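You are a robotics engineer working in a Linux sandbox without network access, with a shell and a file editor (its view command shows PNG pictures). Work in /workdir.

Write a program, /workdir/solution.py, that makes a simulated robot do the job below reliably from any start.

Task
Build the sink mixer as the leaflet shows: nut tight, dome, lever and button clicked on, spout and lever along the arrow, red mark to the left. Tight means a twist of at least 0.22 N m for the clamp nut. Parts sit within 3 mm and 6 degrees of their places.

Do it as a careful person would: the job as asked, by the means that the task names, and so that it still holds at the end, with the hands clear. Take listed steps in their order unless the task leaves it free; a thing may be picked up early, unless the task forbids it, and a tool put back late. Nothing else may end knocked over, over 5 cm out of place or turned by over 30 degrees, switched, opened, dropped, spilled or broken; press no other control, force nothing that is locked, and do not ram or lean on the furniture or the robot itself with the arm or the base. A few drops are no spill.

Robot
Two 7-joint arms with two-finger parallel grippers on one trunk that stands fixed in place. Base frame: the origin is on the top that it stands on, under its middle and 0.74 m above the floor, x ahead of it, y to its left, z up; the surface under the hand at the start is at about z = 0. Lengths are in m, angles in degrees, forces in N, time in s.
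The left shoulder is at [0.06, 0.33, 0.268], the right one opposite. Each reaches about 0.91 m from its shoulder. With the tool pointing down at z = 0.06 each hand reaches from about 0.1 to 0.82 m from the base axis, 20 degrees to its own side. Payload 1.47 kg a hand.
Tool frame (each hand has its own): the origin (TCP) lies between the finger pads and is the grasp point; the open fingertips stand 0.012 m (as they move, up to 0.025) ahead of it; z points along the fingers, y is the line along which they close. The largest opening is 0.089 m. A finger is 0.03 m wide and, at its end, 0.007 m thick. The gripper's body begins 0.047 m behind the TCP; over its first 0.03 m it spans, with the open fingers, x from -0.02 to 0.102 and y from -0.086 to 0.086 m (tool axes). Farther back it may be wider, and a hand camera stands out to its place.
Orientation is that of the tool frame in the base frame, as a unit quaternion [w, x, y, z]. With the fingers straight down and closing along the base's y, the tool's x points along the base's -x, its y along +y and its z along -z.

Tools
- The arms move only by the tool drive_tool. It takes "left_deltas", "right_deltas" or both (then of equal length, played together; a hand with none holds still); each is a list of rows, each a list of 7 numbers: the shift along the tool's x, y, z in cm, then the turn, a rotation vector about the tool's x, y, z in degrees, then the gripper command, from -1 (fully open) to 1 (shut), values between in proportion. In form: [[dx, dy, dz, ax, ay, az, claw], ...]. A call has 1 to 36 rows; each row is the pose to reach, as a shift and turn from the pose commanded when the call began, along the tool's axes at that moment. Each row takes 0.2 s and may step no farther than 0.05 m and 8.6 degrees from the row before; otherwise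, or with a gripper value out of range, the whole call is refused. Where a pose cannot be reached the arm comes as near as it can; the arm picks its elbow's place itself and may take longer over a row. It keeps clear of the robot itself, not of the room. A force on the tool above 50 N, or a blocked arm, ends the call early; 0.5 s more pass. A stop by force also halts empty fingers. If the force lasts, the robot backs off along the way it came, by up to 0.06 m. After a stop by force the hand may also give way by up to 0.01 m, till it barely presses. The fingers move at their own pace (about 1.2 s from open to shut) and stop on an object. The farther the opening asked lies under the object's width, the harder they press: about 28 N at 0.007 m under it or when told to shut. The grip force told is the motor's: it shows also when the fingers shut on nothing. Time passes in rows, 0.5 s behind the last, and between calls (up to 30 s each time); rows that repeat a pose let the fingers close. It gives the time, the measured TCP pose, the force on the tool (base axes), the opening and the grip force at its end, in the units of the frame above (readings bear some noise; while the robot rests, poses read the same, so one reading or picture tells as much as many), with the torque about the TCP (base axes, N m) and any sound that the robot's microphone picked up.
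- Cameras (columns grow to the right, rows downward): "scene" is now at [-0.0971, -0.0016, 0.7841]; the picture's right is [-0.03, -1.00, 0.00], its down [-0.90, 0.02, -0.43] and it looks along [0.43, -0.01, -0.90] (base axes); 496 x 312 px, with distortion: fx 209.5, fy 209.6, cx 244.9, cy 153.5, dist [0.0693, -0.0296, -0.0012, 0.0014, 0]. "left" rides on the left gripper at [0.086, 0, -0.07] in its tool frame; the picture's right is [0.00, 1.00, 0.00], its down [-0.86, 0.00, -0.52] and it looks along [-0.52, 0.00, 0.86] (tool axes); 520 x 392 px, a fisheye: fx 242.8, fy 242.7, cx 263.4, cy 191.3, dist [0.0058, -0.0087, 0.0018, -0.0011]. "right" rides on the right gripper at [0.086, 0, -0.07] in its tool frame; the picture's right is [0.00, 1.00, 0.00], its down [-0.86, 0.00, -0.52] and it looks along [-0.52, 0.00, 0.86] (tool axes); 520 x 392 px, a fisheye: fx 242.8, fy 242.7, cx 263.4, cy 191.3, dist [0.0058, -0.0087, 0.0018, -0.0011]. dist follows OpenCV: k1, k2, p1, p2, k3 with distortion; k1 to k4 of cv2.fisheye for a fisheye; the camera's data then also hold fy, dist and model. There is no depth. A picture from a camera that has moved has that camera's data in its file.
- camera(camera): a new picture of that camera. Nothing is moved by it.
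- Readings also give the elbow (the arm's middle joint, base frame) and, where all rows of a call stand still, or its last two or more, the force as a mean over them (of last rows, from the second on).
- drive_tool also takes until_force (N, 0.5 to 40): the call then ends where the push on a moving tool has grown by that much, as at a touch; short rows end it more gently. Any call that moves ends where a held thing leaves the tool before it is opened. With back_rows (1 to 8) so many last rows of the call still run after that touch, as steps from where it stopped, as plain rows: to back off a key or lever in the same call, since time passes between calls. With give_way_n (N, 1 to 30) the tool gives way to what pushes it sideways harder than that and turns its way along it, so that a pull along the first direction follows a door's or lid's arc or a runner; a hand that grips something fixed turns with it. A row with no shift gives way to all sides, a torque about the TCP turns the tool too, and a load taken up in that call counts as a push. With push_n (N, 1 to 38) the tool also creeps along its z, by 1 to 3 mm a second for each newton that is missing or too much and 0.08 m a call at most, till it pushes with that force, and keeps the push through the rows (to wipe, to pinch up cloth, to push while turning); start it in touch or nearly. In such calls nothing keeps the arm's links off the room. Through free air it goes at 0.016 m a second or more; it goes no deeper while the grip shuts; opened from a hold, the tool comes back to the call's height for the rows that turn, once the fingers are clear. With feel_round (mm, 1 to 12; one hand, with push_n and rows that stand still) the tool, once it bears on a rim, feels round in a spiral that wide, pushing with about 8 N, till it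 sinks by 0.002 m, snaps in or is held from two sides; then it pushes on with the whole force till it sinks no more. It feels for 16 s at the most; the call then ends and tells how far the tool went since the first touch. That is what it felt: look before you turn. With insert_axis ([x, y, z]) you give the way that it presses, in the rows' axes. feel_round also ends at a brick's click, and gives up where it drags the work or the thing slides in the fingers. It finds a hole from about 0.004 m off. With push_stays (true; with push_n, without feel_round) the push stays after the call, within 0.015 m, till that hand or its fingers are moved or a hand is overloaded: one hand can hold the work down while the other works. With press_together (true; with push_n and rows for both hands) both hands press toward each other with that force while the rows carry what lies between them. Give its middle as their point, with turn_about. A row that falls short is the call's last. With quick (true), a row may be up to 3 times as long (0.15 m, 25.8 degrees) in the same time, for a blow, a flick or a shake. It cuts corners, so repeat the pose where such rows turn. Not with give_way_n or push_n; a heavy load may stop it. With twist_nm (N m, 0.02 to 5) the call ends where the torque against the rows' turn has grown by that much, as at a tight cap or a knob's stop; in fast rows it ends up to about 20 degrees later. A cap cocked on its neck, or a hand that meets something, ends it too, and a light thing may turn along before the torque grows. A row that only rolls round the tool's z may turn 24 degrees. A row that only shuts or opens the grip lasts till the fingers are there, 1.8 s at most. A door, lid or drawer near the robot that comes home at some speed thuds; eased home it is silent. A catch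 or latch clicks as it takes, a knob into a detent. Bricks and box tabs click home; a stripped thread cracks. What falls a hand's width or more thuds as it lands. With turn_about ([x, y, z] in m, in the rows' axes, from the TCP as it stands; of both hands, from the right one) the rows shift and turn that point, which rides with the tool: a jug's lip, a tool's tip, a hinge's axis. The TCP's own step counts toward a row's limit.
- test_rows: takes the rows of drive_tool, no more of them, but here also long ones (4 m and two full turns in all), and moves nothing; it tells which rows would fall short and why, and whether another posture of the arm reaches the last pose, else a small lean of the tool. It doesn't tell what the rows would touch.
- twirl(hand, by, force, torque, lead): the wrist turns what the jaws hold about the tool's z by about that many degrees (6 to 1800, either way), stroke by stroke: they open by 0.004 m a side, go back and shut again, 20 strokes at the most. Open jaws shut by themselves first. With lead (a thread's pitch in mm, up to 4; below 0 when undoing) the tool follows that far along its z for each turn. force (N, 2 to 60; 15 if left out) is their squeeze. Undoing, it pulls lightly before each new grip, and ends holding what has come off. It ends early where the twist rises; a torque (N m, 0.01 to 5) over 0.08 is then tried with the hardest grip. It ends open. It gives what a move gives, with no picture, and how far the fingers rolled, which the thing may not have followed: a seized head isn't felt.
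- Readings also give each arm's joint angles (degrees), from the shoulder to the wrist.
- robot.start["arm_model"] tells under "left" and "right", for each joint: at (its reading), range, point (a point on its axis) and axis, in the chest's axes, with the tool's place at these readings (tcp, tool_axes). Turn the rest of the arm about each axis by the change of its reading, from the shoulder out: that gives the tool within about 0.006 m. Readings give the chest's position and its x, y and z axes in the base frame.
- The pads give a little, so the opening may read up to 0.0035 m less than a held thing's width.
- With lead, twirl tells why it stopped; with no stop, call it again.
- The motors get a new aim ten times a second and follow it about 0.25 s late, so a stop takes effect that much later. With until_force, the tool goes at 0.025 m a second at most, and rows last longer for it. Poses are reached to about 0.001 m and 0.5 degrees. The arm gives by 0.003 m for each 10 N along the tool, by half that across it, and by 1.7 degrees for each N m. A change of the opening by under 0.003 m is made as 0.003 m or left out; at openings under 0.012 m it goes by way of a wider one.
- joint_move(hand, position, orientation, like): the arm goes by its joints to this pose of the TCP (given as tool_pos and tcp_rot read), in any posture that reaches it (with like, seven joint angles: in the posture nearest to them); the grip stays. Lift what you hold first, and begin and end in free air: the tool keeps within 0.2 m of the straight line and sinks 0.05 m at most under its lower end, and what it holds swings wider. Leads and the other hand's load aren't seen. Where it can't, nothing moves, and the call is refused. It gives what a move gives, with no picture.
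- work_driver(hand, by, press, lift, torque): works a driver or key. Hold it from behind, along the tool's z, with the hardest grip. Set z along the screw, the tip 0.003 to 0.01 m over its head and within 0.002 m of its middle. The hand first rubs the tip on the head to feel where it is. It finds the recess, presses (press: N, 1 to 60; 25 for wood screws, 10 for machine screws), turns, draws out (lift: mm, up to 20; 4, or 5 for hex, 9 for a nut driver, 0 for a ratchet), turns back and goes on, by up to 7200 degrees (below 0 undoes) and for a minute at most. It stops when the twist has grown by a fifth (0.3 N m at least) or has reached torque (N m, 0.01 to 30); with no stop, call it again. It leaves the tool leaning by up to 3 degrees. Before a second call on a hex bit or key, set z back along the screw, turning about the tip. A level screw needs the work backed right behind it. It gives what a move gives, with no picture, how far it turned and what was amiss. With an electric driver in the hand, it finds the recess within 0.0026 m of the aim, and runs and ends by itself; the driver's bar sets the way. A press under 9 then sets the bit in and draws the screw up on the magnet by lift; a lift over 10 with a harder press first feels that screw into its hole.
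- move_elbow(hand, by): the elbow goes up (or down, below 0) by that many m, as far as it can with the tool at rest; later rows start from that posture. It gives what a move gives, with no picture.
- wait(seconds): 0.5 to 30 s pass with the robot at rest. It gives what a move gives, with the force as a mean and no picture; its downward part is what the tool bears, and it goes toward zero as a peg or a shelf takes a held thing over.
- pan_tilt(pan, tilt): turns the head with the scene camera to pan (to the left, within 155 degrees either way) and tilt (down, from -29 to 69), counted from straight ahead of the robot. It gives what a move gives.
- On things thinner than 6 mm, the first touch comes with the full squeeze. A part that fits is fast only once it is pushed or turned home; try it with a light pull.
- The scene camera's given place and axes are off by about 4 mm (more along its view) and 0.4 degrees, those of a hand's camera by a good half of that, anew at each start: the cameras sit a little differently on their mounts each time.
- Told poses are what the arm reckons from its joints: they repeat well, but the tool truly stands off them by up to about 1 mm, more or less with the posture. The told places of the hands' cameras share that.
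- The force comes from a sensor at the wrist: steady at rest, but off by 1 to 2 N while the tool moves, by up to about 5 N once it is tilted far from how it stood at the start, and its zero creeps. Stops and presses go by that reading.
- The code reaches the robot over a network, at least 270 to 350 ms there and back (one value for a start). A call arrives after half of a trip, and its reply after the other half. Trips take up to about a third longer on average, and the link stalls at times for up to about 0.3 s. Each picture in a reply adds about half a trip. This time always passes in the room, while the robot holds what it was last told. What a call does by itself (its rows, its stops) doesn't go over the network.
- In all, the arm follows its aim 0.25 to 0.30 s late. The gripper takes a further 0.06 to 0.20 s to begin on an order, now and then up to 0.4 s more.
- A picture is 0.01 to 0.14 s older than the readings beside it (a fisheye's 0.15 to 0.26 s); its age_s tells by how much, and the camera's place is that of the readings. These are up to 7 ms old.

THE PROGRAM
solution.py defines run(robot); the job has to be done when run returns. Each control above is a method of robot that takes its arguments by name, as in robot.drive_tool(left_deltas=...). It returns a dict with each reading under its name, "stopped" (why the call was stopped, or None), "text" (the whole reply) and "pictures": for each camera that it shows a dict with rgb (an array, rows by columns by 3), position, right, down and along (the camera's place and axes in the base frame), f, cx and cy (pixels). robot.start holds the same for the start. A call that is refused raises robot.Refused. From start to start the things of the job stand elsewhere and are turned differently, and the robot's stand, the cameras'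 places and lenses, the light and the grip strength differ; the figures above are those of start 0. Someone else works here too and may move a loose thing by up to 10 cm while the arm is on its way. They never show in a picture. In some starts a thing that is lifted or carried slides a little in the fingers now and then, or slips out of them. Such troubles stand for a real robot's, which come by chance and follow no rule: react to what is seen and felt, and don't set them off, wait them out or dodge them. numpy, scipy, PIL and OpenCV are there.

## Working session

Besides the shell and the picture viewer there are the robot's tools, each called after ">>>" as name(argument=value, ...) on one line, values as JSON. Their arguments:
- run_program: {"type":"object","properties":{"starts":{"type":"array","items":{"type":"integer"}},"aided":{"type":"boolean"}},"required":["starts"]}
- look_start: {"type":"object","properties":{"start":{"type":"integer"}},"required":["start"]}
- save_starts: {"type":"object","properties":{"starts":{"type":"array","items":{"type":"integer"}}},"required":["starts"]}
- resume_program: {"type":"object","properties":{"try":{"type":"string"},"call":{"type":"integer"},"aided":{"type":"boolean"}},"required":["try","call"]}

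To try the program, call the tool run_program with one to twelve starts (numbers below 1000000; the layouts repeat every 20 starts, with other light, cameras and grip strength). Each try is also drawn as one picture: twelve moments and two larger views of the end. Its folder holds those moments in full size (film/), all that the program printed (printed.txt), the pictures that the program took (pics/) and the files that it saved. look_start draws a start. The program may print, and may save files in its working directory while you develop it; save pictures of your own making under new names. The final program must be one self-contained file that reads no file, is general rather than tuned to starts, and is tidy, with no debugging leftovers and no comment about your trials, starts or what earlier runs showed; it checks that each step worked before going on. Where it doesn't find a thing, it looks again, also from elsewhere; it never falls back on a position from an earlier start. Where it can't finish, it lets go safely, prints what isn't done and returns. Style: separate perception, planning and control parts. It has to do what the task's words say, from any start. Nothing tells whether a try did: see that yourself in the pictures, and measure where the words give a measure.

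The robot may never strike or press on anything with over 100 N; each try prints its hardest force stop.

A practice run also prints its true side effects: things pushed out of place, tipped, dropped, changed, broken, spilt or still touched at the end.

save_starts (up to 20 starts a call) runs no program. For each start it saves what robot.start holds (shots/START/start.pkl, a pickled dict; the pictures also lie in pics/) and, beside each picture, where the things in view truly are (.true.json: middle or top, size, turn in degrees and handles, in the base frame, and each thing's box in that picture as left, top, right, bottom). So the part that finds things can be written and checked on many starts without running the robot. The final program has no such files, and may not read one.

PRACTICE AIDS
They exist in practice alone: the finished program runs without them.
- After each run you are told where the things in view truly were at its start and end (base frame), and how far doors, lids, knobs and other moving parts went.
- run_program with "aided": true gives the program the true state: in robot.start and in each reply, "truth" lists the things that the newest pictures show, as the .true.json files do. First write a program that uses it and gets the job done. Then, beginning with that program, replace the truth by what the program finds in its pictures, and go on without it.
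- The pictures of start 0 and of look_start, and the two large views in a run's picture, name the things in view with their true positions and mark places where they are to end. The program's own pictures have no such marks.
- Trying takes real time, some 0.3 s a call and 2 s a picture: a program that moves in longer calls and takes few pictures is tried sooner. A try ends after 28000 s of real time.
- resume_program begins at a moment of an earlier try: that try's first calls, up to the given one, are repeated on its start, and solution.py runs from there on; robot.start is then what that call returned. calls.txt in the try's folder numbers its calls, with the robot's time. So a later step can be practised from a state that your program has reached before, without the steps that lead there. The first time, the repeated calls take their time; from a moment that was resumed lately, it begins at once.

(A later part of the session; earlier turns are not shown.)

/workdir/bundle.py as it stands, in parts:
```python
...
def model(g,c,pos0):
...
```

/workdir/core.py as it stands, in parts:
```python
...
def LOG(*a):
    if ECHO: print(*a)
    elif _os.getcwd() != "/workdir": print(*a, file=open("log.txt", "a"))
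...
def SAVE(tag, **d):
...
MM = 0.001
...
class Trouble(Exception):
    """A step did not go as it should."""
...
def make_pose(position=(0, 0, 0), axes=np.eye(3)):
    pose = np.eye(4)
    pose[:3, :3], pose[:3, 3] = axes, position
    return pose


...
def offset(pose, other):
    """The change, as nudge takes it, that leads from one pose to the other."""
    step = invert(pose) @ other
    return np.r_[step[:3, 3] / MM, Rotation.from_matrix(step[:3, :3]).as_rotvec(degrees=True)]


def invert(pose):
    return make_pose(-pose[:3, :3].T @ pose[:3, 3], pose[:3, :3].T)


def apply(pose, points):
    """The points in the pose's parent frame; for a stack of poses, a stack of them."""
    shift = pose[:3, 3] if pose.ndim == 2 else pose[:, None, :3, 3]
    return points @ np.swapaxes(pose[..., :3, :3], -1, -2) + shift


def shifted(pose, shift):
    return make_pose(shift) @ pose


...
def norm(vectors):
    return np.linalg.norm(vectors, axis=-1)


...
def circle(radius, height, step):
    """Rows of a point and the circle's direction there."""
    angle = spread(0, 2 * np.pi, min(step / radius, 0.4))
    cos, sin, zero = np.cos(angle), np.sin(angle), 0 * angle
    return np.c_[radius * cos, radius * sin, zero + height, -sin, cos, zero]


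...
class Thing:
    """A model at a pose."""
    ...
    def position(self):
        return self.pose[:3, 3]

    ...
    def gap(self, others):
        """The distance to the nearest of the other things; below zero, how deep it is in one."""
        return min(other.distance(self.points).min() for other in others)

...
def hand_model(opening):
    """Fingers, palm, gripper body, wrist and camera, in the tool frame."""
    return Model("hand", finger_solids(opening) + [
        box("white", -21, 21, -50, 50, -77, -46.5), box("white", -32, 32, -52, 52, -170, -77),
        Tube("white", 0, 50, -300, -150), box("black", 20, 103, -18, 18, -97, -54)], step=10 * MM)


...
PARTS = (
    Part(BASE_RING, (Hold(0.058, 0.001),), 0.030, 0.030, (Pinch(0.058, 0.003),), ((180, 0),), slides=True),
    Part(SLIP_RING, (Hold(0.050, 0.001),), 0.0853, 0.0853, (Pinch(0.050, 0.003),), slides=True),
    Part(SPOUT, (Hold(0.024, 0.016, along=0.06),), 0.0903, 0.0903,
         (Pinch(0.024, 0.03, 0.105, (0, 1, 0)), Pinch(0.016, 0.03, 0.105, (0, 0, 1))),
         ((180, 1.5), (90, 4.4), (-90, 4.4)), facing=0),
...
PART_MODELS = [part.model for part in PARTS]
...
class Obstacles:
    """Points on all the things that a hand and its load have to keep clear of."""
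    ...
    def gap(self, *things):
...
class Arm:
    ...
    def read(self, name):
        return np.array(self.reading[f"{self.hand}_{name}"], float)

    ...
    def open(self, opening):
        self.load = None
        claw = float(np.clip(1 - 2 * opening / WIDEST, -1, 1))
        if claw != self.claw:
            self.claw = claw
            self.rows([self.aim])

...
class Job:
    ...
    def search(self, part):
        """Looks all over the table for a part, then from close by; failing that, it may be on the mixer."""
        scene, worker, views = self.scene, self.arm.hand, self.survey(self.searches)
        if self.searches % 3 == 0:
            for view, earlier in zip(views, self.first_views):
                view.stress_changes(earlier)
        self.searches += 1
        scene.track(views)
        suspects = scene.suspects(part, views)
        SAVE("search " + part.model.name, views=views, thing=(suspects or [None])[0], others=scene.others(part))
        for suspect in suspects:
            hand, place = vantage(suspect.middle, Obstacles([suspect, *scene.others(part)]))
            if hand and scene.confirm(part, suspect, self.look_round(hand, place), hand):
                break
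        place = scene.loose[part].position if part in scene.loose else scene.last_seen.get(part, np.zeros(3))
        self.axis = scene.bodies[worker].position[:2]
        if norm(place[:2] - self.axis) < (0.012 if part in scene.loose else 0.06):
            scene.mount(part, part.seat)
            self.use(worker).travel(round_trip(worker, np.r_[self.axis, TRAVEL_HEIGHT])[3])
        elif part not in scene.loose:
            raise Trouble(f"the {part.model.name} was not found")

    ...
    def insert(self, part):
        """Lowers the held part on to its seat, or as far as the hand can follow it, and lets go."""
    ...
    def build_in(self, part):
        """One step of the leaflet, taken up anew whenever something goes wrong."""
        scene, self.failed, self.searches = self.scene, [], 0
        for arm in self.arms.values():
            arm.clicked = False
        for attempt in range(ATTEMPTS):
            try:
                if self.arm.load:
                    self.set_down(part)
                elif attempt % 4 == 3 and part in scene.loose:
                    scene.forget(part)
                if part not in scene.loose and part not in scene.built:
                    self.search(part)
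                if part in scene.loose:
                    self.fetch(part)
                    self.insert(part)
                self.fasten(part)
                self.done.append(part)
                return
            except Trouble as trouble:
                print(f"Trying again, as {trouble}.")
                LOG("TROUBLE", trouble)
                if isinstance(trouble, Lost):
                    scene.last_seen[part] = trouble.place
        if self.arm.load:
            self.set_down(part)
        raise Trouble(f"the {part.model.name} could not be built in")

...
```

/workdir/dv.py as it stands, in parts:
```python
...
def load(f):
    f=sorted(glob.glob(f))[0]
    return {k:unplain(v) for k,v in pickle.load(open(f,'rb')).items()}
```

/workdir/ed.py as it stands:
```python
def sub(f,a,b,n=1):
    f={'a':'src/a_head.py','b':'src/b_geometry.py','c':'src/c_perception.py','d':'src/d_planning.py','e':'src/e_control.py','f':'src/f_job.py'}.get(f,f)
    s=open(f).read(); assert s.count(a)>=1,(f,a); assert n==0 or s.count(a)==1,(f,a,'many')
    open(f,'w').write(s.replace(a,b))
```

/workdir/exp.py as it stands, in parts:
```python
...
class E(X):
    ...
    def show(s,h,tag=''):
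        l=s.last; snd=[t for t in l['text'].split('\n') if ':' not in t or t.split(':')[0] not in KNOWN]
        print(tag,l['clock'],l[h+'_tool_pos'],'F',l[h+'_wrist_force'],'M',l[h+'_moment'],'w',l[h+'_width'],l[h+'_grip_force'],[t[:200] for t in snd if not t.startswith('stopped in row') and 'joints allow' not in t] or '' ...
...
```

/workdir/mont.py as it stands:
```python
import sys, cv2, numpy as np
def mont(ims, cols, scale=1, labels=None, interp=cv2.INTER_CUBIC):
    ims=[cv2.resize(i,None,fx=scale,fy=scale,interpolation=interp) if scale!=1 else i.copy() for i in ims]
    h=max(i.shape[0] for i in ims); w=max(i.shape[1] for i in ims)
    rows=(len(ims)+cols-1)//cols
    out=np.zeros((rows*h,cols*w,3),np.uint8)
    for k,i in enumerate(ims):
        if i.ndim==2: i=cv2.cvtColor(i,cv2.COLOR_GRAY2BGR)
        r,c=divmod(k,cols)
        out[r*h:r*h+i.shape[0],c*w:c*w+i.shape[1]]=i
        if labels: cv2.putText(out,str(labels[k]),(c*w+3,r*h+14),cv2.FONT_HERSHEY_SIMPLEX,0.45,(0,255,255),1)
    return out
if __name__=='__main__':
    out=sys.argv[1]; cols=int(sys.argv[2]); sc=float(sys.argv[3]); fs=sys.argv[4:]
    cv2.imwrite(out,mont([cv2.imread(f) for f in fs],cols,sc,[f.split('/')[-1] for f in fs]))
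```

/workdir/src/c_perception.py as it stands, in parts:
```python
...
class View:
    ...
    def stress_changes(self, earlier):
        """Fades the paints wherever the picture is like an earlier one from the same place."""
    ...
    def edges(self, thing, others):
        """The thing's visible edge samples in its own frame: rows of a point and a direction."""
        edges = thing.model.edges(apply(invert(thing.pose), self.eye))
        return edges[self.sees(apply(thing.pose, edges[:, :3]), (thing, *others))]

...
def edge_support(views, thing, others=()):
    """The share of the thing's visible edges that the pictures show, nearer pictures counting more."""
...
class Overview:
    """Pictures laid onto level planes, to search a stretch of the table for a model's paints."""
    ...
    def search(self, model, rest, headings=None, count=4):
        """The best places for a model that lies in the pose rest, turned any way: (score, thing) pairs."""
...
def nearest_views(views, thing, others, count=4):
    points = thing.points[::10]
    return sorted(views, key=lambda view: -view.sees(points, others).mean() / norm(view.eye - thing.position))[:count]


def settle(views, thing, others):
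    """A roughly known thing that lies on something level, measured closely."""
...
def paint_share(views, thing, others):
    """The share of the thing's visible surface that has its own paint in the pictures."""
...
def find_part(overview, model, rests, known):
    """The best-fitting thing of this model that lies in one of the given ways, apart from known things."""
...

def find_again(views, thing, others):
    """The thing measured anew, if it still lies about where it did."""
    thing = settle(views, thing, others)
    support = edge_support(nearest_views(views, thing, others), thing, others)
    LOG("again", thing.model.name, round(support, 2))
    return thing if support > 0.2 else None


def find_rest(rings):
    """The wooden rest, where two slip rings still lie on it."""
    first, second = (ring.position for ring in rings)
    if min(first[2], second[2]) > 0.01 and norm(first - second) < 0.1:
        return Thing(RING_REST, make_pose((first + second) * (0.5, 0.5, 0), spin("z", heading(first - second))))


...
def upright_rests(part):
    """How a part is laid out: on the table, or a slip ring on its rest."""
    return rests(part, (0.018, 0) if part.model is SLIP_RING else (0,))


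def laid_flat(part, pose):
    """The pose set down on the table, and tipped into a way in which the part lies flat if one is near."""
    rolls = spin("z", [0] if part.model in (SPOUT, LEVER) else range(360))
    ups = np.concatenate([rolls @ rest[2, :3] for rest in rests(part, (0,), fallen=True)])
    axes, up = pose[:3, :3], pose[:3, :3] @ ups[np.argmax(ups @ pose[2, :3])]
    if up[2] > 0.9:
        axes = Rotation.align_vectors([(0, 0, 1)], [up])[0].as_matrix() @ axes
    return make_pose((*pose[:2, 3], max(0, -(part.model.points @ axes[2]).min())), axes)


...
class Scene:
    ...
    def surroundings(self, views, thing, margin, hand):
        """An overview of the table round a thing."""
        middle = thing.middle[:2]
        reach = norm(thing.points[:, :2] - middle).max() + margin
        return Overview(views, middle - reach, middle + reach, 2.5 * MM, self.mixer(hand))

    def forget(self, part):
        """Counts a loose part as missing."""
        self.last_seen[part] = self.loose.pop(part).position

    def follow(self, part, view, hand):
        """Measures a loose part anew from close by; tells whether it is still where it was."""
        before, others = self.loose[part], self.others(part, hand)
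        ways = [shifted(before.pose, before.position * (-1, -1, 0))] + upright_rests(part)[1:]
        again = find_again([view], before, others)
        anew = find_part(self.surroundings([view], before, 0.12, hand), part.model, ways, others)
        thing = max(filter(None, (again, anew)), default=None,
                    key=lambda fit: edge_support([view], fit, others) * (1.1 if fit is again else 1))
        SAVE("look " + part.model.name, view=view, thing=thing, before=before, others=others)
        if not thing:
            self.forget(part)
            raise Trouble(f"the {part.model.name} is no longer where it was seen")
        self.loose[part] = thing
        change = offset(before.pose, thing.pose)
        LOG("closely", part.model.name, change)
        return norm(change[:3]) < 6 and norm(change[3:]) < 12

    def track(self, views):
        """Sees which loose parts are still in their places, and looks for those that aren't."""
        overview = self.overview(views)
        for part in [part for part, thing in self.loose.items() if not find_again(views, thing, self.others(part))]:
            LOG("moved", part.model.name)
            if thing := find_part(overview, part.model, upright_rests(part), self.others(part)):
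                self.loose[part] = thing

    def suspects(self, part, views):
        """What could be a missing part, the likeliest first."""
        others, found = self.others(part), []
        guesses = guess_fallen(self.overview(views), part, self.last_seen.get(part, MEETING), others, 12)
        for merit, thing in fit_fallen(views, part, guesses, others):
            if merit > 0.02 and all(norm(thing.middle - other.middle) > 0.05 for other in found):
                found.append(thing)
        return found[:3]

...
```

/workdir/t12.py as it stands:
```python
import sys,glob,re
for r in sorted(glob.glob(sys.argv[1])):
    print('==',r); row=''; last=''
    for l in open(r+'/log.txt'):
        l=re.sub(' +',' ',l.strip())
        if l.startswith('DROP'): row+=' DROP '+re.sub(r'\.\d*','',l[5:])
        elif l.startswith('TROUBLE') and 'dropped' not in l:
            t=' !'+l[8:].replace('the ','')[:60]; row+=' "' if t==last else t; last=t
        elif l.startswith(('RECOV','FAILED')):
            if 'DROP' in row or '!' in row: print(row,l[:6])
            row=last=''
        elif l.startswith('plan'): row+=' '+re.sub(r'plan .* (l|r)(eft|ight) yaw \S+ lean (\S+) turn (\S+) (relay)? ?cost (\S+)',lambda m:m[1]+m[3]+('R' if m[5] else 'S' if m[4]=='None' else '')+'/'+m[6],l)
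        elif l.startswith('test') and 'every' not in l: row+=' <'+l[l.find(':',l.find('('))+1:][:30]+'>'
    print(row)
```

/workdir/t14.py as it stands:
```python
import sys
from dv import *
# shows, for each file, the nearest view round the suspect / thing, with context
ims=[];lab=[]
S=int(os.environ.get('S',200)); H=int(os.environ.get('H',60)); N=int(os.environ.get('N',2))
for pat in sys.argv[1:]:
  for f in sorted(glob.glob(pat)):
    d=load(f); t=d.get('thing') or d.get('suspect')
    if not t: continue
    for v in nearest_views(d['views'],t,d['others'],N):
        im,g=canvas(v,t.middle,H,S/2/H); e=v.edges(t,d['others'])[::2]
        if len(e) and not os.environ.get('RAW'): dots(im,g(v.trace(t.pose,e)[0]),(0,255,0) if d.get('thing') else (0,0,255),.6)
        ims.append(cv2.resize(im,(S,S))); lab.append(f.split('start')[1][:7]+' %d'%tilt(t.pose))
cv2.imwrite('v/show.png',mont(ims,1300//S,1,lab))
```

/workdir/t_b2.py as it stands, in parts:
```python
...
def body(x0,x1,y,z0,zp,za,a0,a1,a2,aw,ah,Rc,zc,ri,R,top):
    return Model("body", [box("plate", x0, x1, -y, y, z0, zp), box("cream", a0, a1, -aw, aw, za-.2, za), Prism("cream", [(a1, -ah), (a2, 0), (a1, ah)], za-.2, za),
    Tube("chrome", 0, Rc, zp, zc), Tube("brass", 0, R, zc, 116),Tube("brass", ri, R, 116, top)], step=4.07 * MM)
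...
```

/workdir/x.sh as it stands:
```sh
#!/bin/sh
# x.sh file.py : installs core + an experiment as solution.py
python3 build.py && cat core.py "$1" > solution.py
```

View /workdir/v/show2.png

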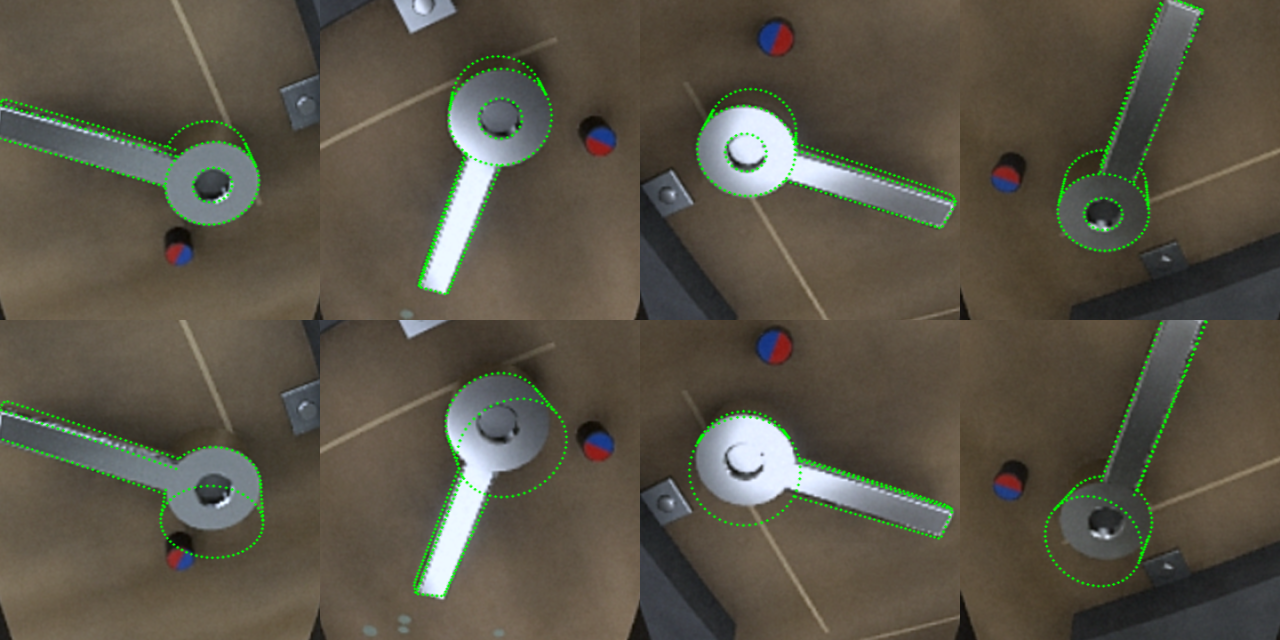

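```bash
cd /workdir; python3 - <<'E'
from ed import sub
s=open('src/c_perception.py').read()
a=s.index('def find_again'); b=s.index('def find_rest')
s=s[:a]+s[b:]
s=s.replace('''def laid_flat(''','''def find_again(overview, part, before, others):
    """A loose part measured anew: where it lay, unless it shows clearly better elsewhere; None if it doesn't show."""
    def support(fit):
        return edge_support(nearest_views(overview.views, fit, others), fit, others) if fit else 0

    ways = [shifted(before.pose, before.position * (-1, -1, 0))] + upright_rests(part)[1:]
    there, elsewhere = settle(overview.views, before, others), find_part(overview, part.model, ways, others)
    LOG("again", part.model.name, round(support(there), 2), round(support(elsewhere), 2))
    return there if support(there) > max(0.2, 0.85 * support(elsewhere)) else elsewhere


def laid_flat(''')
a=s.index('    def follow('); b=s.index('    def suspects(')
s=s[:a]+'''    def follow(self, part, view, hand):
        """Measures a loose part anew from close by; tells whether it is still where it was."""
        before, others = self.loose[part], self.others(part, hand)
        thing = find_again(self.surroundings([view], before, 0.12, hand), part, before, others)
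        SAVE("look " + part.model.name, view=view, thing=thing, before=before, others=others)
        if not thing:
            self.forget(part)
            raise Trouble(f"the {part.model.name} is no longer where it was seen")
        self.loose[part] = thing
        change = offset(before.pose, thing.pose)
        LOG("closely", part.model.name, change)
        return norm(change[:3]) < 6 and norm(change[3:]) < 12

    def track(self, views):
        """Brings the places of all loose parts up to date."""
        overview = self.overview(views)
        for part, before in list(self.loose.items()):
            if thing := find_again(overview, part, before, self.others(part)):
                LOG("tracked", part.model.name, (thing.position - before.position) * 1000)
                self.loose[part] = thing
            else:
                self.forget(part)

'''+s[b:]
open('src/c_perception.py','w').write(s)
sub('f','''        if self.searches % 3 == 0:
            for view, earlier in zip(views, self.first_views):
                view.stress_changes(earlier)
        self.searches += 1
        scene.track(views)
''','''        scene.track(views)
        if self.searches % 3 == 0:
            for view, earlier in zip(views, self.first_views):
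                view.stress_changes(earlier)
        self.searches += 1
''')
E
python3 build.py
cat > t20.py <<'E'
import sys,time
from dv import *
import core
P={p.model.name:p for p in PARTS}
for pat in sys.argv[1:]:
  for f in sorted(glob.glob(pat)):
    d=load(f); O=d['others']; V=d['views']; t0=time.time()
    fixed=[t for t in O if t.model not in PART_MODELS or t.position[2]>0.028 and norm(t.position[:2]-O[0].position[:2])<0.01]
    ov=Overview(V, np.array([-0.1, -0.75]), (0.85, 0.75), 3 * MM, fixed); row=[]
    for t in [t for t in O if t not in fixed]:
        log=[]; core.LOG=lambda *a: log.append(a) if a[0]=='again' else None
        r=find_again(ov,P[t.model.name],t,[o for o in O if o is not t])
        dist=r and round(norm(r.position-t.position)*1000)
        row.append('%s %s/%s%s'%(t.model.name[:3],log[-1][2],log[-1][3],'' if r and dist<4 else ' MOVED %s'%dist))
    print(f.split('start')[1][:20],' | '.join(row),int(time.time()-t0),flush=True)
E
(python3 t20.py 'runs/051_start50[03]/*search*' > /tmp/o1 & python3 t20.py 'runs/051_start51[26]/*search*' 'runs/051_start518/0[0-6]*search*' > /tmp/o2; wait; cat /tmp/o1 /tmp/o2)
```

```text
500/003_search_base_ spo 0.54/0.53 | lev 0.66/0.66 | car 0.68/0.68 | nut 0.77/0.77 | dom 0.51/0.51 | sli 0.82/0.82 | sli 0.78/0.78 | but 0.75/0.75 23
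500/017_search_spout lev 0.67/0.67 | car 0.69/0.69 | nut 0.78/0.78 | dom 0.53/0.53 | sli 0.78/0.78 | but 0.75/0.76 16
500/026_search_slip_ lev 0.68/0.68 | car 0.69/0.69 | nut 0.79/0.79 | dom 0.52/0.52 | but 0.76/0.76 17
500/037_search_cartr lev 0.67/0.67 | nut 0.77/0.77 | dom 0.53/0.53 | but 0.74/0.73 9
503/003_search_base_ spo 0.6/0.52 | lev 0.7/0.7 | car 0.64/0.64 | nut 0.77/0.77 | dom 0.54/0.54 | sli 0.9/0.9 | sli 0.86/0.86 | but 0.72/0.72 27
503/016_search_slip_ spo 0.6/0.52 | lev 0.69/0.69 | car 0.67/0.67 | nut 0.77/0.77 | dom 0.47/0.47 | sli 0.87/0.87 | but 0.72/0.73 22
503/030_search_slip_ lev 0.7/0.7 | car 0.64/0.64 | nut 0.78/0.78 | dom 0.54/0.54 | but 0.75/0.74 21
503/039_search_cartr lev 0.7/0.7 | nut 0.78/0.78 | dom 0.55/0.54 | but 0.75/0.75 8
503/043_search_nut.p lev 0.66/0.66 | dom 0.55/0.55 | but 0.75/0.74 9
503/053_search_dome. lev 0.67/0.67 | but 0.74/0.74 8
503/063_search_lever but 0.27/0.72 MOVED 50 4
512/003_search_base_ spo 0.59/0.59 | lev 0.58/0.58 | car 0.6/0.6 | nut 0.63/0.63 | dom 0.54/0.54 | sli 0.89/0.89 | sli 0.83/0.83 | but 0.68/0.68 27
512/032_search_nut.p lev 0.61/0.61 | dom 0.54/0.54 | but 0.68/0.69 7
512/042_search_dome. lev 0.58/0.59 | but 0.69/0.68 8
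512/048_search_lever but 0.69/0.68 5
512/058_search_butto  0
512/061_search_butto  0
516/008_search_slip_ spo 0.56/0.56 | lev 0.6/0.59 | car 0.73/0.73 | nut 0.75/0.76 | dom 0.56/0.55 | sli 0.82/0.82 | but 0.79/0.79 23
516/023_search_spout lev 0.62/0.62 | car 0.72/0.72 | nut 0.76/0.76 | dom 0.55/0.56 | sli 0.83/0.83 | but 0.78/0.78 19
518/003_search_base_ spo 0.51/0.51 | lev 0.58/0.58 | car 0.66/0.66 | nut 0.67/0.66 | dom 0.53/0.53 | sli 0.83/0.83 | sli 0.75/0.75 | but 0.68/0.68 19
518/028_search_base_ spo 0.55/0.55 | lev 0.54/0.54 | car 0.64/0.64 | nut 0.72/0.72 | dom 0.57/0.57 | sli 0.79/0.79 | sli 0.76/0.76 | but 0.71/0.71 20
518/046_search_spout lev 0.6/0.6 | car 0.67/0.66 | nut 0.67/0.68 | dom 0.55/0.55 | sli 0.75/0.75 | but 0.69/0.69 17
518/050_search_spout lev 0.51/0.51 | car 0.66/0.65 | nut 0.72/0.72 | dom 0.58/0.58 | sli 0.77/0.77 | but 0.72/0.72 18
518/059_search_slip_ lev 0.59/0.6 | car 0.65/0.65 | nut 0.68/0.68 | dom 0.53/0.53 | but 0.7/0.7 13
518/068_search_cartr lev 0.6/0.6 | nut 0.67/0.67 | dom 0.55/0.55 | but 0.69/0.69 9
```

```bash
cd /workdir; ./x.sh x5.py; sed -i 's/                print(f"Trying again, as {trouble}.")/                pass/' solution.py
```

```text
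(no output)
```

>>> run_program(starts=[500,512,516,521,529,534])

```text
start 500: the program ran to its end; ended at 2059 s after 760 calls; force stops 0; side effects: none; picture: runs/052_start500/film.png
truly, at the start (base frame, m): base ring middle [0.188, 0.269, 0.005], turned 114.0 degrees; slip ring middle [0.323, 0.41, 0.021], turned -75.0 degrees; swivel spout middle [0.495, 0.35, 0.021], turned -177.0 degrees; slip ring middle [0.347, 0.323, 0.021], turned -75.0 degrees; tap cartridge middle [0.241, -0.167, 0.033], turned -170.0 degrees; clamp nut middle [0.318, -0.307, 0.011], turned -8.0 degrees; dome cover middle [0.119, -0.143, 0.008], turned -8.0 degrees; tap lever middle [0.379, -0.15, 0.014], turned -106.0 degrees; index button middle [0.314, -0.24, 0.008], turned 18.0 degrees; ring rest middle [0.335, 0.367, 0.012], turned -75.0 degrees; mixer leaflet middle [0.662, 0.045, 0.133], turned -91.0 degrees
truly, at the end (base frame, m): base ring middle [0.36, 0.05, 0.035], turned 101.0 degrees; slip ring middle [0.36, 0.05, 0.135], turned -29.0 degrees; swivel spout middle [0.287, 0.051, 0.109], turned -91.0 degrees; slip ring middle [0.36, 0.05, 0.088], turned -77.0 degrees; clamp nut middle [0.36, 0.05, 0.15], turned -6.0 degrees; dome cover middle [0.36, 0.05, 0.159], turned -47.0 degrees; tap lever middle [0.319, 0.05, 0.183], turned -90.0 degrees; index button middle [0.36, 0.05, 0.197], turned -90.0 degrees; ring rest middle [0.335, 0.367, 0.012], turned -75.0 degrees
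built

start 512: the program ran to its end; ended at 2069 s after 660 calls; force stops 0; side effects: none; picture: runs/052_start512/film.png
truly, at the start (base frame, m): base ring middle [0.205, -0.037, 0.005], turned 20.0 degrees; slip ring middle [0.411, 0.291, 0.021], turned -122.0 degrees; swivel spout middle [0.552, 0.261, 0.021], turned 158.0 degrees; slip ring middle [0.362, 0.215, 0.021], turned -122.0 degrees; tap cartridge middle [0.221, 0.086, 0.033], turned 64.0 degrees; clamp nut middle [0.284, -0.367, 0.011], turned -73.0 degrees; dome cover middle [0.496, -0.047, 0.008], turned -74.0 degrees; tap lever middle [0.421, -0.293, 0.014], turned -180.0 degrees; index button middle [0.256, -0.21, 0.008], turned 3.0 degrees; ring rest middle [0.386, 0.253, 0.012], turned -122.0 degrees; mixer leaflet middle [0.651, -0.104, 0.133], turned -90.0 degrees
truly, at the end (base frame, m): base ring middle [0.36, -0.05, 0.035], turned 27.0 degrees; slip ring middle [0.36, -0.05, 0.135], turned -122.0 degrees; swivel spout middle [0.287, -0.049, 0.109], turned -91.0 degrees; slip ring middle [0.36, -0.05, 0.088], turned -167.0 degrees; tap cartridge middle [0.359, -0.05, 0.149], turned -90.0 degrees; clamp nut middle [0.36, -0.05, 0.15], turned -69.0 degrees; dome cover middle [0.36, -0.05, 0.161], turned -76.0 degrees; tap lever middle [0.421, -0.293, 0.014], turned -180.0 degrees; index button middle [0.256, -0.21, 0.008], turned 3.0 degrees; ring rest middle [0.386, 0.253, 0.012], turned -122.0 degrees
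FAILED the dome could not be built in

start 516: the program ran to its end; ended at 2146 s after 833 calls; force stops 0; side effects: none; picture: runs/052_start516/film.png
truly, at the start (base frame, m): base ring middle [0.181, -0.058, 0.005], turned -55.0 degrees; slip ring middle [0.279, 0.214, 0.021], turned -76.0 degrees; swivel spout middle [0.456, 0.198, 0.021], turned -9.0 degrees; slip ring middle [0.3, 0.127, 0.021], turned -76.0 degrees; tap cartridge middle [0.309, -0.21, 0.033], turned 162.0 degrees; clamp nut middle [0.283, -0.422, 0.011], turned 8.0 degrees; dome cover middle [0.322, -0.332, 0.008], turned -37.0 degrees; tap lever middle [0.531, -0.29, 0.014], turned 120.0 degrees; index button middle [0.468, -0.414, 0.008], turned -124.0 degrees; mixer leaflet middle [0.623, 0.003, 0.133], turned -92.0 degrees; ring rest middle [0.29, 0.171, 0.012], turned -76.0 degrees
truly, at the end (base frame, m): base ring middle [0.36, -0.05, 0.035], turned -59.0 degrees; slip ring middle [0.36, -0.05, 0.088], turned -88.0 degrees; swivel spout middle [0.287, -0.05, 0.109], turned -90.0 degrees; dome cover middle [0.36, -0.05, 0.159], turned -36.0 degrees; tap lever middle [0.319, -0.05, 0.183], turned -89.0 degrees; index button middle [0.36, -0.05, 0.197], turned -91.0 degrees
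built

start 521: the program ran to its end; ended at 1812 s after 710 calls; force stops 0; side effects: none; picture: runs/052_start521/film.png
truly, at the start (base frame, m): base ring middle [0.174, -0.083, 0.005], turned -124.0 degrees; slip ring middle [0.234, 0.205, 0.021], turned -66.0 degrees; swivel spout middle [0.475, 0.162, 0.021], turned -9.0 degrees; slip ring middle [0.27, 0.123, 0.021], turned -66.0 degrees; tap cartridge middle [0.48, -0.118, 0.033], turned 81.0 degrees; clamp nut middle [0.232, -0.394, 0.011], turned 175.0 degrees; dome cover middle [0.291, -0.25, 0.008], turned 41.0 degrees; tap lever middle [0.48, -0.306, 0.014], turned -15.0 degrees; index button middle [0.413, -0.238, 0.008], turned 177.0 degrees; ring rest middle [0.252, 0.164, 0.012], turned -66.0 degrees; mixer leaflet middle [0.649, -0.08, 0.133], turned -87.0 degrees
truly, at the end (base frame, m): base ring middle [0.36, -0.05, 0.035], turned -134.0 degrees; slip ring middle [0.36, -0.05, 0.088], turned -21.0 degrees; swivel spout middle [0.287, -0.05, 0.109], turned -90.0 degrees; dome cover middle [0.36, -0.05, 0.159], turned 46.0 degrees; tap lever middle [0.319, -0.05, 0.183], turned -90.0 degrees; index button middle [0.36, -0.05, 0.197], turned -89.0 degrees
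built

start 529: the program ran to its end; ended at 2201 s after 776 calls; force stops 0; side effects: none; picture: runs/052_start529/film.png
truly, at the start (base frame, m): base ring middle [0.174, -0.06, 0.005], turned 56.0 degrees; slip ring middle [0.358, 0.304, 0.021], turned -101.0 degrees; swivel spout middle [0.58, 0.329, 0.021], turned -109.0 degrees; slip ring middle [0.342, 0.216, 0.021], turned -101.0 degrees; tap cartridge middle [0.449, 0.048, 0.033], turned -38.0 degrees; clamp nut middle [0.27, -0.347, 0.011], turned 149.0 degrees; dome cover middle [0.383, -0.403, 0.008], turned -138.0 degrees; tap lever middle [0.47, -0.261, 0.014], turned 101.0 degrees; index button middle [0.334, -0.321, 0.008], turned 3.0 degrees; mixer leaflet middle [0.656, 0.016, 0.133], turned -90.0 degrees; ring rest middle [0.35, 0.26, 0.012], turned -101.0 degrees
truly, at the end (base frame, m): base ring middle [0.36, 0.0, 0.035], turned 54.0 degrees; slip ring middle [0.36, 0.0, 0.135], turned -56.0 degrees; swivel spout middle [0.287, -0.001, 0.109], turned -89.0 degrees; clamp nut middle [0.36, 0.0, 0.15], turned 149.0 degrees; dome cover middle [0.36, 0.0, 0.159], turned -120.0 degrees; tap lever middle [0.319, -0.001, 0.183], turned -89.0 degrees; index button middle [0.36, 0.0, 0.197], turned -90.0 degrees; ring rest middle [0.35, 0.26, 0.012], turned -101.0 degrees
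built

start 534: the program ran to its end; ended at 2691 s after 959 calls; force stops 0; side effects: none; picture: runs/052_start534/film.png
truly, at the start (base frame, m): base ring middle [0.447, 0.395, 0.005], turned 163.0 degrees; slip ring middle [0.199, 0.304, 0.021], turned -52.0 degrees; swivel spout middle [0.473, 0.179, 0.021], turned 5.0 degrees; slip ring middle [0.255, 0.233, 0.021], turned -52.0 degrees; tap cartridge middle [0.157, -0.2, 0.033], turned -91.0 degrees; clamp nut middle [0.353, -0.218, 0.011], turned -162.0 degrees; dome cover middle [0.245, -0.151, 0.008], turned -1.0 degrees; tap lever middle [0.483, -0.19, 0.014], turned 168.0 degrees; index button middle [0.481, -0.336, 0.008], turned -102.0 degrees; mixer leaflet middle [0.656, 0.02, 0.133], turned -91.0 degrees; ring rest middle [0.227, 0.268, 0.012], turned -52.0 degrees
truly, at the end (base frame, m): base ring middle [0.36, 0.0, 0.035], turned 141.0 degrees; slip ring middle [0.36, 0.0, 0.135], turned -55.0 degrees; swivel spout middle [0.287, 0.001, 0.109], turned -91.0 degrees; clamp nut middle [0.36, 0.0, 0.15], turned 173.0 degrees; dome cover middle [0.36, 0.0, 0.159], turned 165.0 degrees; tap lever middle [0.319, -0.001, 0.183], turned -89.0 degrees; index button middle [0.36, 0.0, 0.197], turned -91.0 degrees; ring rest middle [0.227, 0.268, 0.012], turned -52.0 degrees
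built
```

```bash
cd /workdir; python3 t12.py 'runs/052*' | cut -c1-500
```

```text
== runs/052_start500
 l25/8.9 DROP base ring [-143 181 25 ] l15/7.2 RECOVE
 l0/3.7 DROP spout [60 71 95 ] l-12/7.1 RECOVE
 l0/3.4 DROP slip ring [-24 240 42 ] l11/4.5 RECOVE
 r0/5.4 DROP cartridge [-46 -88 54 ] r-15R/8.6 !cartridge slipped out of fingers r15R/12.3 l0/4.4 RECOVE
 r25/6.7 DROP dome [-128 -103 124 ] r0R/3.2 l0/2.4 RECOVE
 r0/2.9 DROP lever [ 14 -47 204 ] r0/3.8 RECOVE

== runs/052_start512
 r0/2.2 DROP base ring [-87 7 54 ] l0/5.8 RECOVE
 r15/6.3 DROP nut [ -42 -180 34 ] r0/3.1 RECOVE
 r0/3.1 DROP dome [ -0 0 204 ] !there is no room to grasp dome " !dome was not found !there is no room to grasp dome " " " " " FAILED

== runs/052_start516
 l0/5.0 DROP slip ring [-19 65 91 ] r0/6.3 !fingers met something on their way to slip ring r0/6.3 " l0/6.7 " l0/10.9 " l-15/12.0 RECOVE
 l0/3.6 DROP spout [ 96 276 25] l0R/2.2 r15/6.6 RECOVE
 l0/2.6 DROP slip ring [-22 66 152 ] r0/7.8 !fingers met something on their way to slip ring l0/8.3 " r15/11.0 RECOVE
 r0/4.5 r0/5.3 DROP cartridge [ -41 -174 24 ] r0/4.2 RECOVE
 r0/4.0 DROP dome [ -18 -140 54 ] r0/2.9 RECOVE
 r0/3.0 DROP button [ 47 -159 45 ] r0R/5.6 r0/3.8 RECOVE

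== runs/052_start521
 r0/3.6 DROP base ring [-162 -29 35 ] r0/2.8 RECOVE
 l0/3.7 DROP spout [ 93 198 54] l10/3.5 RECOVE
 l0/3.2 DROP slip ring [-22 43 162 ] r0/6.7 RECOVE
 r0/5.7 < the arm would meet the robot'> !right arm cannot take cartridge that way l0/5.9 RECOVE
 r15/7.6 DROP nut [ -93 -251 34 ] r25/7.1 RECOVE
 r0/3.6 DROP lever [ 94 -157 44 ] l-25R/15.4 r0/2.8 RECOVE
 r0/3.4 DROP button [ 9 -33 214 ] r0R/6.1 r0/4.6 RECOVE

== runs/052_start529
 r0/3.3 DROP base ring [-139 -44 54 ] l-18/8.5 RECOVE
 r15/6.3 DROP nut [ -48 -183 25 ] r0/4.3 RECOVE
 r0/3.2 DROP dome [ 1 -46 204 ] r0R/1.6 l0/2.8 RECOVE
 r0/7.6 DROP lever [ 46 -182 35 ] l0/5.2 !lever slipped out of fingers r8/5.6 RECOVE
 r0/4.9 !button slipped out of fingers r0R/0.2 !fingers did not shut on button r0R/0.2 " r0R/0.2 " r0R/0.2 " r0R/0.2 " r0R/3.5 l0/3.3 RECOVE

== runs/052_start534
 l0/3.4 DROP base ring [ 77 347 24 ] l15/5.4 !base ring slipped out of fingers l0/3.9 !base ring is no longer where it was seen l0/2.8 RECOVE
 l15/7.3 DROP slip ring [-19 42 173] l0/6.5 RECOVE
 l0/4.1 DROP spout [100 236 55] l0/3.7 RECOVE
 l25/10.2 DROP slip ring [-91 173 83 ] l0/3.5 RECOVE
 r0/2.6 DROP nut [ -2 -120 115 ] r0/2.7 RECOVE
 r0/4.3 DROP dome [-70 -92 125 ] l15/13.7 !fingers met something on their way to dome !left arm was stopped: stopped in row 5 (left hand): held thi r30R/8.4 l0/3.1 RECOVE
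 r0/3.7 DROP lever [ 53 -104 184 ] r0R/4.7 l0/2.6 RECOVE
 r0/2.7 DROP button [ 48 -133 55 ] r0R/3.8 l0/2.8 RECOVE
```

```bash
cd /workdir; grep -B5 "fingers met" runs/052_start516/log.txt | grep -E "closely|cand|until" | head -8 | sed 's/  */ /g' | cut -c1-130; grep -B7 "did not shut" runs/052_start529/log.txt | grep -E "closely|cand|drive" | head -7 | sed 's/  */ /g' | cut -c1-130;  grep -B5 -A6 "fingers met" runs/052_start534/log.txt | sed 's/  */ /g' | cut -c1-130; grep -E "^(seated dome|fallen dome)" runs/052_start512/log.txt | sort -k3 -r | head -6| sed 's/  */ /g' | cut -c1-150; f(){ ls runs/052_start$1/*$2*.pkl | sed -n "$3p"; }; H=55 S=215 python3 t14.py $(f 512 confirm_dome 1) $(f 512 confirm_dome 2) $(f 516 confirm_slip 1) $(f 529 confirm_button 1) $(f 529 confirm_button 2) $(f 534 confirm_dome 1)
```

```text
cand slip ring 0.78 0.71 [341.67 15.14 30. ] 7.8
closely slip ring [-0.24 -0.57 0. 0. 0. 0. ]
 r drive 323.0 [342.2 16. 64.7] e [0. 0. 0.] w 0.068 F [-0.1 -0.1 0.3] {'until_force': 5} ["stopped in row 2 (right hand): the for
cand slip ring 0.64 0.69 [341.64 15.14 30. ] 7.8
closely slip ring [-0.21 -0.05 0. 0. 0. 0. ]
 r drive 337.1 [342.2 15.3 64.7] e [0. 0. 0.] w 0.068 F [-0.5 0.1 0.3] {'until_force': 5} ["stopped in row 2 (right hand): the for
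cand slip ring 0.99 0.69 [341.09 15.17 30.18] -3.2
closely slip ring [ 0.1 -0.57 0. 0. 0. 0. ]
 r drive 1735.7 [ 360. -190.8 51.6] e [ 0.38 -0.04 -0.2 ] w 0.0343 F [-0.5 -0.3 0. ] 
cand button 0.89 0.71 [ 359.97 -190.62 16. ] 77.3
closely button [-0.32 -0.15 0. -0. 0. -0.01]
 r drive 1738.0 [ 360.1 -190.6 43.1] e [ 0.14 0.05 -0.09] w 0.0343 F [-0.7 -0.3 -0.5] {'until_force': 5} 
 r drive 1739.7 [ 360.1 -190.6 43.2] e [0.14 0.05 0.01] w 0.0 F [-0.9 -0.2 -0.6] 
 r drive 1741.4 [ 360.1 -190.6 43.2] e [0.14 0.05 0.01] w 0.0341 F [-0.7 -0.4 -0.2] 
 r drive 1782.7 [ 359.3 -191. 52. ] e [-0.24 -0.39 0.2 ] w 0.0341 F [-0.4 0.1 0.3] 
 l drive 1767.9 [213.7 -33.6 53.6] e [ 0.24 -0.07 0.05] w 0.0581 F [-0.1 -0.4 -0.4] 
cand dome 0.76 0.47 [213.42 -36.27 0. ] -167.1
again dome 0.47 0.47
closely dome [-0.07 -0.05 -0. 0. 0. 0. ]
 l drive 1771.0 [213.9 -33.4 35. ] e [0. 0. 0.] w 0.0581 F [-0.3 -0.3 0.7] {'until_force': 5} ["stopped in row 6 (left hand): the 
TROUBLE the fingers met something on their way to the dome
 l drive 1778.2 [213.8 -33.5 35.5] e [-0.1 -0.1 0.5] w 0.0475 F [-0.5 -0.1 0.9] 
 l drive 1780.4 [213.9 -33.1 100. ] e [0. 0.3 0. ] w 0.0473 F [ 0.1 -0.1 -0.8] 
 l drive 1782.2 [213.3 -32.6 242.6] e [0. 0. 0.] w 0.0405 F [ 0.1 -0.3 -0.7] ['heard: thud', 'stopped in row 5 (left hand): the he
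TROUBLE the left arm was stopped: stopped in row 5 (left hand): the held thing left the tool; the commanded pose is now the measur
 l drive 1784.2 [213.4 -32.7 242.6] e [ 0.1 -0.1 0. ] w 0.0888 F [-0.3 -0.3 -0.8] 
 l drive 1785.7 [213.3 -32.4 280.3] e [0. 0.2 0.3] w 0.0888 F [-0.1 -0.5 -0.6] 
fallen dome [0.19 0.68] True [ 420.62 -261.04 24.69] 105
fallen dome [0.19 0.46] True [ 423.39 -287.81 25.98] 75
fallen dome [0.18 0.65] True [ 420.68 -258.88 24.71] 104
fallen dome [0.16 0.67] True [ 421.21 -260.94 21.98] 104
fallen dome [0.16 0.47] True [ 426.31 -260.58 24.6 ] 90
fallen dome [0.15 0.6 ] True [ 420.49 -260.12 24.75] 103
```

View /workdir/v/show.png

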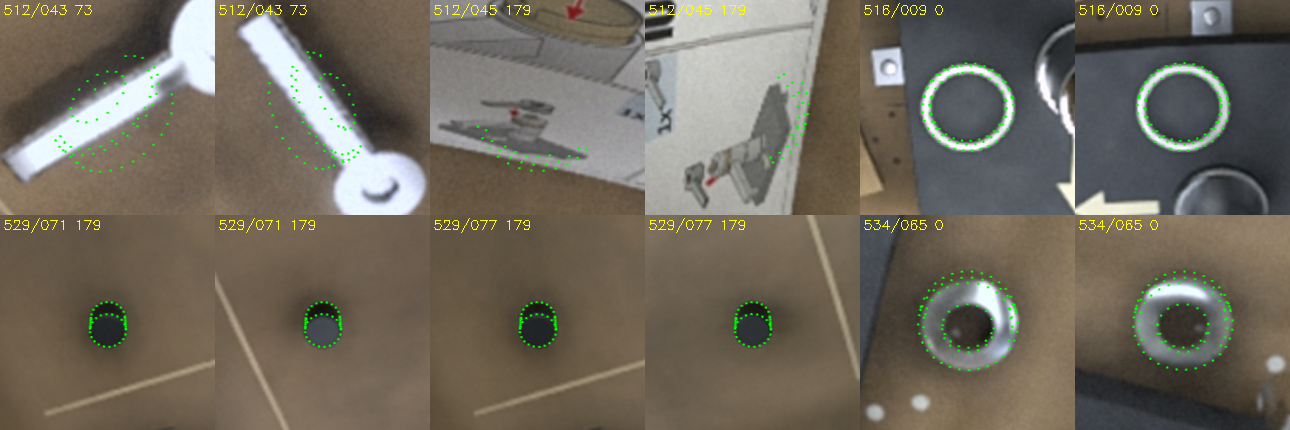

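```bash
cd /workdir; cat > /tmp/a.py <<'E'
import sys,re; sys.path.insert(0,'/workdir')
from dv import *
for run in ['runs/051_start516','runs/052_start516','runs/052_start521','runs/052_start534']:
    L=open(run+'/log.txt').read().split('\n'); looks=sorted(glob.glob(run+'/*_look_*')); k=0
    for i,l in enumerate(L):
        if l.startswith('closely') or 'no longer where' in l:
            k+=1
            if "until_force" in L[i+1] and 'slip' in l:
                d=load(looks[k-1]); v=d['view']; p=np.array([float(x) for x in re.search(r'\[(.*?)\]',L[i+1])[1].split()])*MM
                tool=make_pose(p,v.tool[:3,:3]); body=d['others'][0]
                if norm(p[:2]-body.position[:2])>0.12: continue
                P=apply(invert(tool),apply(body.pose,circle(0.02035,0.145,0.001)[:,:3])); q=P[np.argmin(norm(P[:,:2]))]
                print(run[-12:],'MET' if 'stopped' in L[i+1] else 'ok ',(q*1000).round(1),round(norm(q[:2])*1000,1),'model gap',round(Obstacles(d['others']).gap(Thing(hand_model(0.068),tool))*1000,1))
E
python3 /tmp/a.py; cat > /tmp/b.py <<'E'
import sys,re; sys.path.insert(0,'/workdir')
from dv import *
for f in sorted(glob.glob('runs/05[12]*/*confirm*')):
    d=load(f); t=d['thing']
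    if not t: continue
    V=d['views']; O=d['others']; vis=np.array([len(v.edges(t,O))/max(1,len(t.model.edges(v.eye)))*2 for v in V]); s=np.array([edge_support([v],t,O) for v in V]); ps=paint_share(V,t,O)
    if np.sort(s)[-2]**2*ps>0.05 and (s.min()<0.4 or t.gap(O)<-2*MM): print(f[6:22],t.model.name[:5],s,vis,round(ps,2),round(t.gap(O)*1000,1))
E
python3 /tmp/b.py
```

```text
051_start516 MET [-46.1   3.2 -80.2] 46.2 model gap 14.0
051_start516 MET [-41.5 -21.4 -80.2] 46.7 model gap 7.3
051_start516 MET [-43.8  13.8 -80.8] 45.9 model gap 10.8
051_start516 ok  [-38.9  24.9 -91.1] 46.2 model gap 3.6
052_start516 MET [-44.6  18.8 -80.4] 48.4 model gap 11.0
052_start516 MET [-47.4  -5.7 -80.3] 47.8 model gap 15.3
052_start516 MET [-44.6  16.4 -80.5] 47.5 model gap 11.6
052_start516 MET [-46.8  -7.8 -80.6] 47.5 model gap 14.4
052_start516 ok  [ 53.7  32.4 -76.5] 62.7 model gap 3.1
052_start516 MET [-42.5  18.3 -80.4] 46.3 model gap 9.0
052_start516 MET [-41.7  18.5 -80.8] 45.7 model gap 8.2
052_start516 ok  [-66.   -1.5 -73. ] 66.0 model gap 4.9
052_start521 ok  [-49.   46.5 -90.9] 67.6 model gap 6.0
052_start534 ok  [-60.2  -8.7 -90.7] 60.8 model gap 6.3
51_start503/017_ slip  [0.69 0.78 0.67 0.75] [1.42 1.17 1.45 1.45] 0.61 -2.3
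51_start503/064_ lever [0.34 0.36 0.39 0.42] [1.33 1.32 1.31 1.4 ] 0.71 3.8
51_start507/053_ nut [0.76 0.8  0.84 0.82] [1.08 0.93 1.   1.19] 0.81 -3.0
51_start507/063_ dome [0.43 0.43 0.4  0.4 ] [1.23 1.23 1.22 1.23] 0.64 29.5
51_start512/004_ base  [0.54 0.53 0.36 0.39] [1.61 1.53 1.42 1.47] 0.6 0.8
51_start512/059_ butto [0.75 0.63 0.6  0.76] [0.33 0.34 0.35 0.33] 0.52 -14.2
51_start512/062_ butto [0.22 0.5  0.47 0.23] [1.44 1.27 0.79 1.44] 0.52 -7.1
51_start516/024_ spout [0.4  0.49 0.36 0.39] [1.36 1.37 1.37 1.37] 0.59 3.9
51_start518/004_ base  [0.39 0.45 0.   0.43] [0.25 0.84 0.   0.67] 0.7 3.6
51_start518/109_ dome [0.45 0.47 0.36 0.41] [1.25 1.25 1.25 1.25] 0.64 8.2
51_start518/123_ lever [0.11 0.26 0.25 0.1 ] [0.2  0.14 0.14 0.14] 1.0 -49.8
51_start518/124_ lever [0.12 0.38 0.07 0.24] [1.45 1.45 1.   1.47] 0.9 -11.1
51_start518/129_ lever [0.11 0.35 0.1  0.26] [1.47 1.47 1.   1.45] 0.86 -10.8
51_start518/132_ lever [0.17 0.3  0.21 0.3 ] [0.2  0.17 0.19 0.2 ] 0.99 -33.1
51_start518/135_ lever [0.17 0.26 0.11 0.26] [0.64 0.64 0.43 0.69] 0.94 -20.1
51_start518/141_ lever [0.16 0.29 0.33 0.22] [0.54 0.57 0.38 0.59] 0.96 -20.0
51_start518/148_ lever [0.26 0.06 0.05 0.37] [0.13 0.13 0.13 0.13] 1.0 -52.6
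51_start518/149_ lever [0.14 0.35 0.11 0.29] [0.64 0.64 0.44 0.73] 0.94 -20.1
51_start518/154_ lever [0.01 0.07 0.38 0.24] [0.27 0.44 0.45 0.12] 0.97 -38.2
51_start518/155_ lever [0.15 0.31 0.24 0.23] [0.57 0.6  0.39 0.62] 0.95 -20.1
52_start512/043_ dome [0.36 0.08 0.04 0.29] [0.58 0.84 0.9  0.68] 0.77 -3.6
52_start512/045_ dome [0.24 0.24 0.29 0.22] [0.37 0.39 0.34 0.4 ] 0.96 -16.4
52_start512/046_ dome [0.57 0.08 0.1  0.31] [0.61 0.94 0.88 0.56] 0.7 -3.4
52_start512/049_ dome [0.39 0.37 0.3  0.14] [0.27 0.25 0.32 0.31] 0.61 -26.4
52_start512/051_ dome [0.29 0.1  0.08 0.41] [0.62 0.82 0.84 0.64] 0.8 -3.6
52_start512/054_ dome [0.4  0.06 0.11 0.35] [0.62 0.87 0.83 0.57] 0.73 -3.4
52_start512/056_ dome [0.46 0.1  0.1  0.48] [0.6  0.91 0.89 0.57] 0.72 -3.2
52_start512/058_ dome [0.35 0.1  0.04 0.33] [0.59 0.82 0.84 0.67] 0.77 -3.6
52_start512/060_ dome [0.34 0.1  0.06 0.37] [0.58 0.82 0.83 0.66] 0.8 -3.7
52_start512/062_ dome [0.15 0.35 0.31 0.44] [0.31 0.32 0.32 0.31] 0.66 -31.1
52_start512/063_ dome [0.41 0.05 0.12 0.37] [0.65 0.89 0.81 0.64] 0.71 -3.6
52_start516/031_ spout [0.38 0.49 0.34 0.42] [1.36 1.37 1.37 1.37] 0.59 7.3
52_start516/076_ dome [0.34 0.4  0.4  0.29] [1.22 1.23 1.23 1.24] 0.67 23.4
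52_start521/058_ lever [0.42 0.33 0.43 0.43] [1.34 1.36 1.54 1.5 ] 0.39 5.1
52_start534/065_ dome [0.35 0.24 0.37 0.4 ] [1.24 0.17 1.03 1.25] 0.69 21.0
52_start534/083_ lever [0.56 0.52 0.39 0.47] [1.32 1.34 1.34 1.34] 0.71 7.0
```

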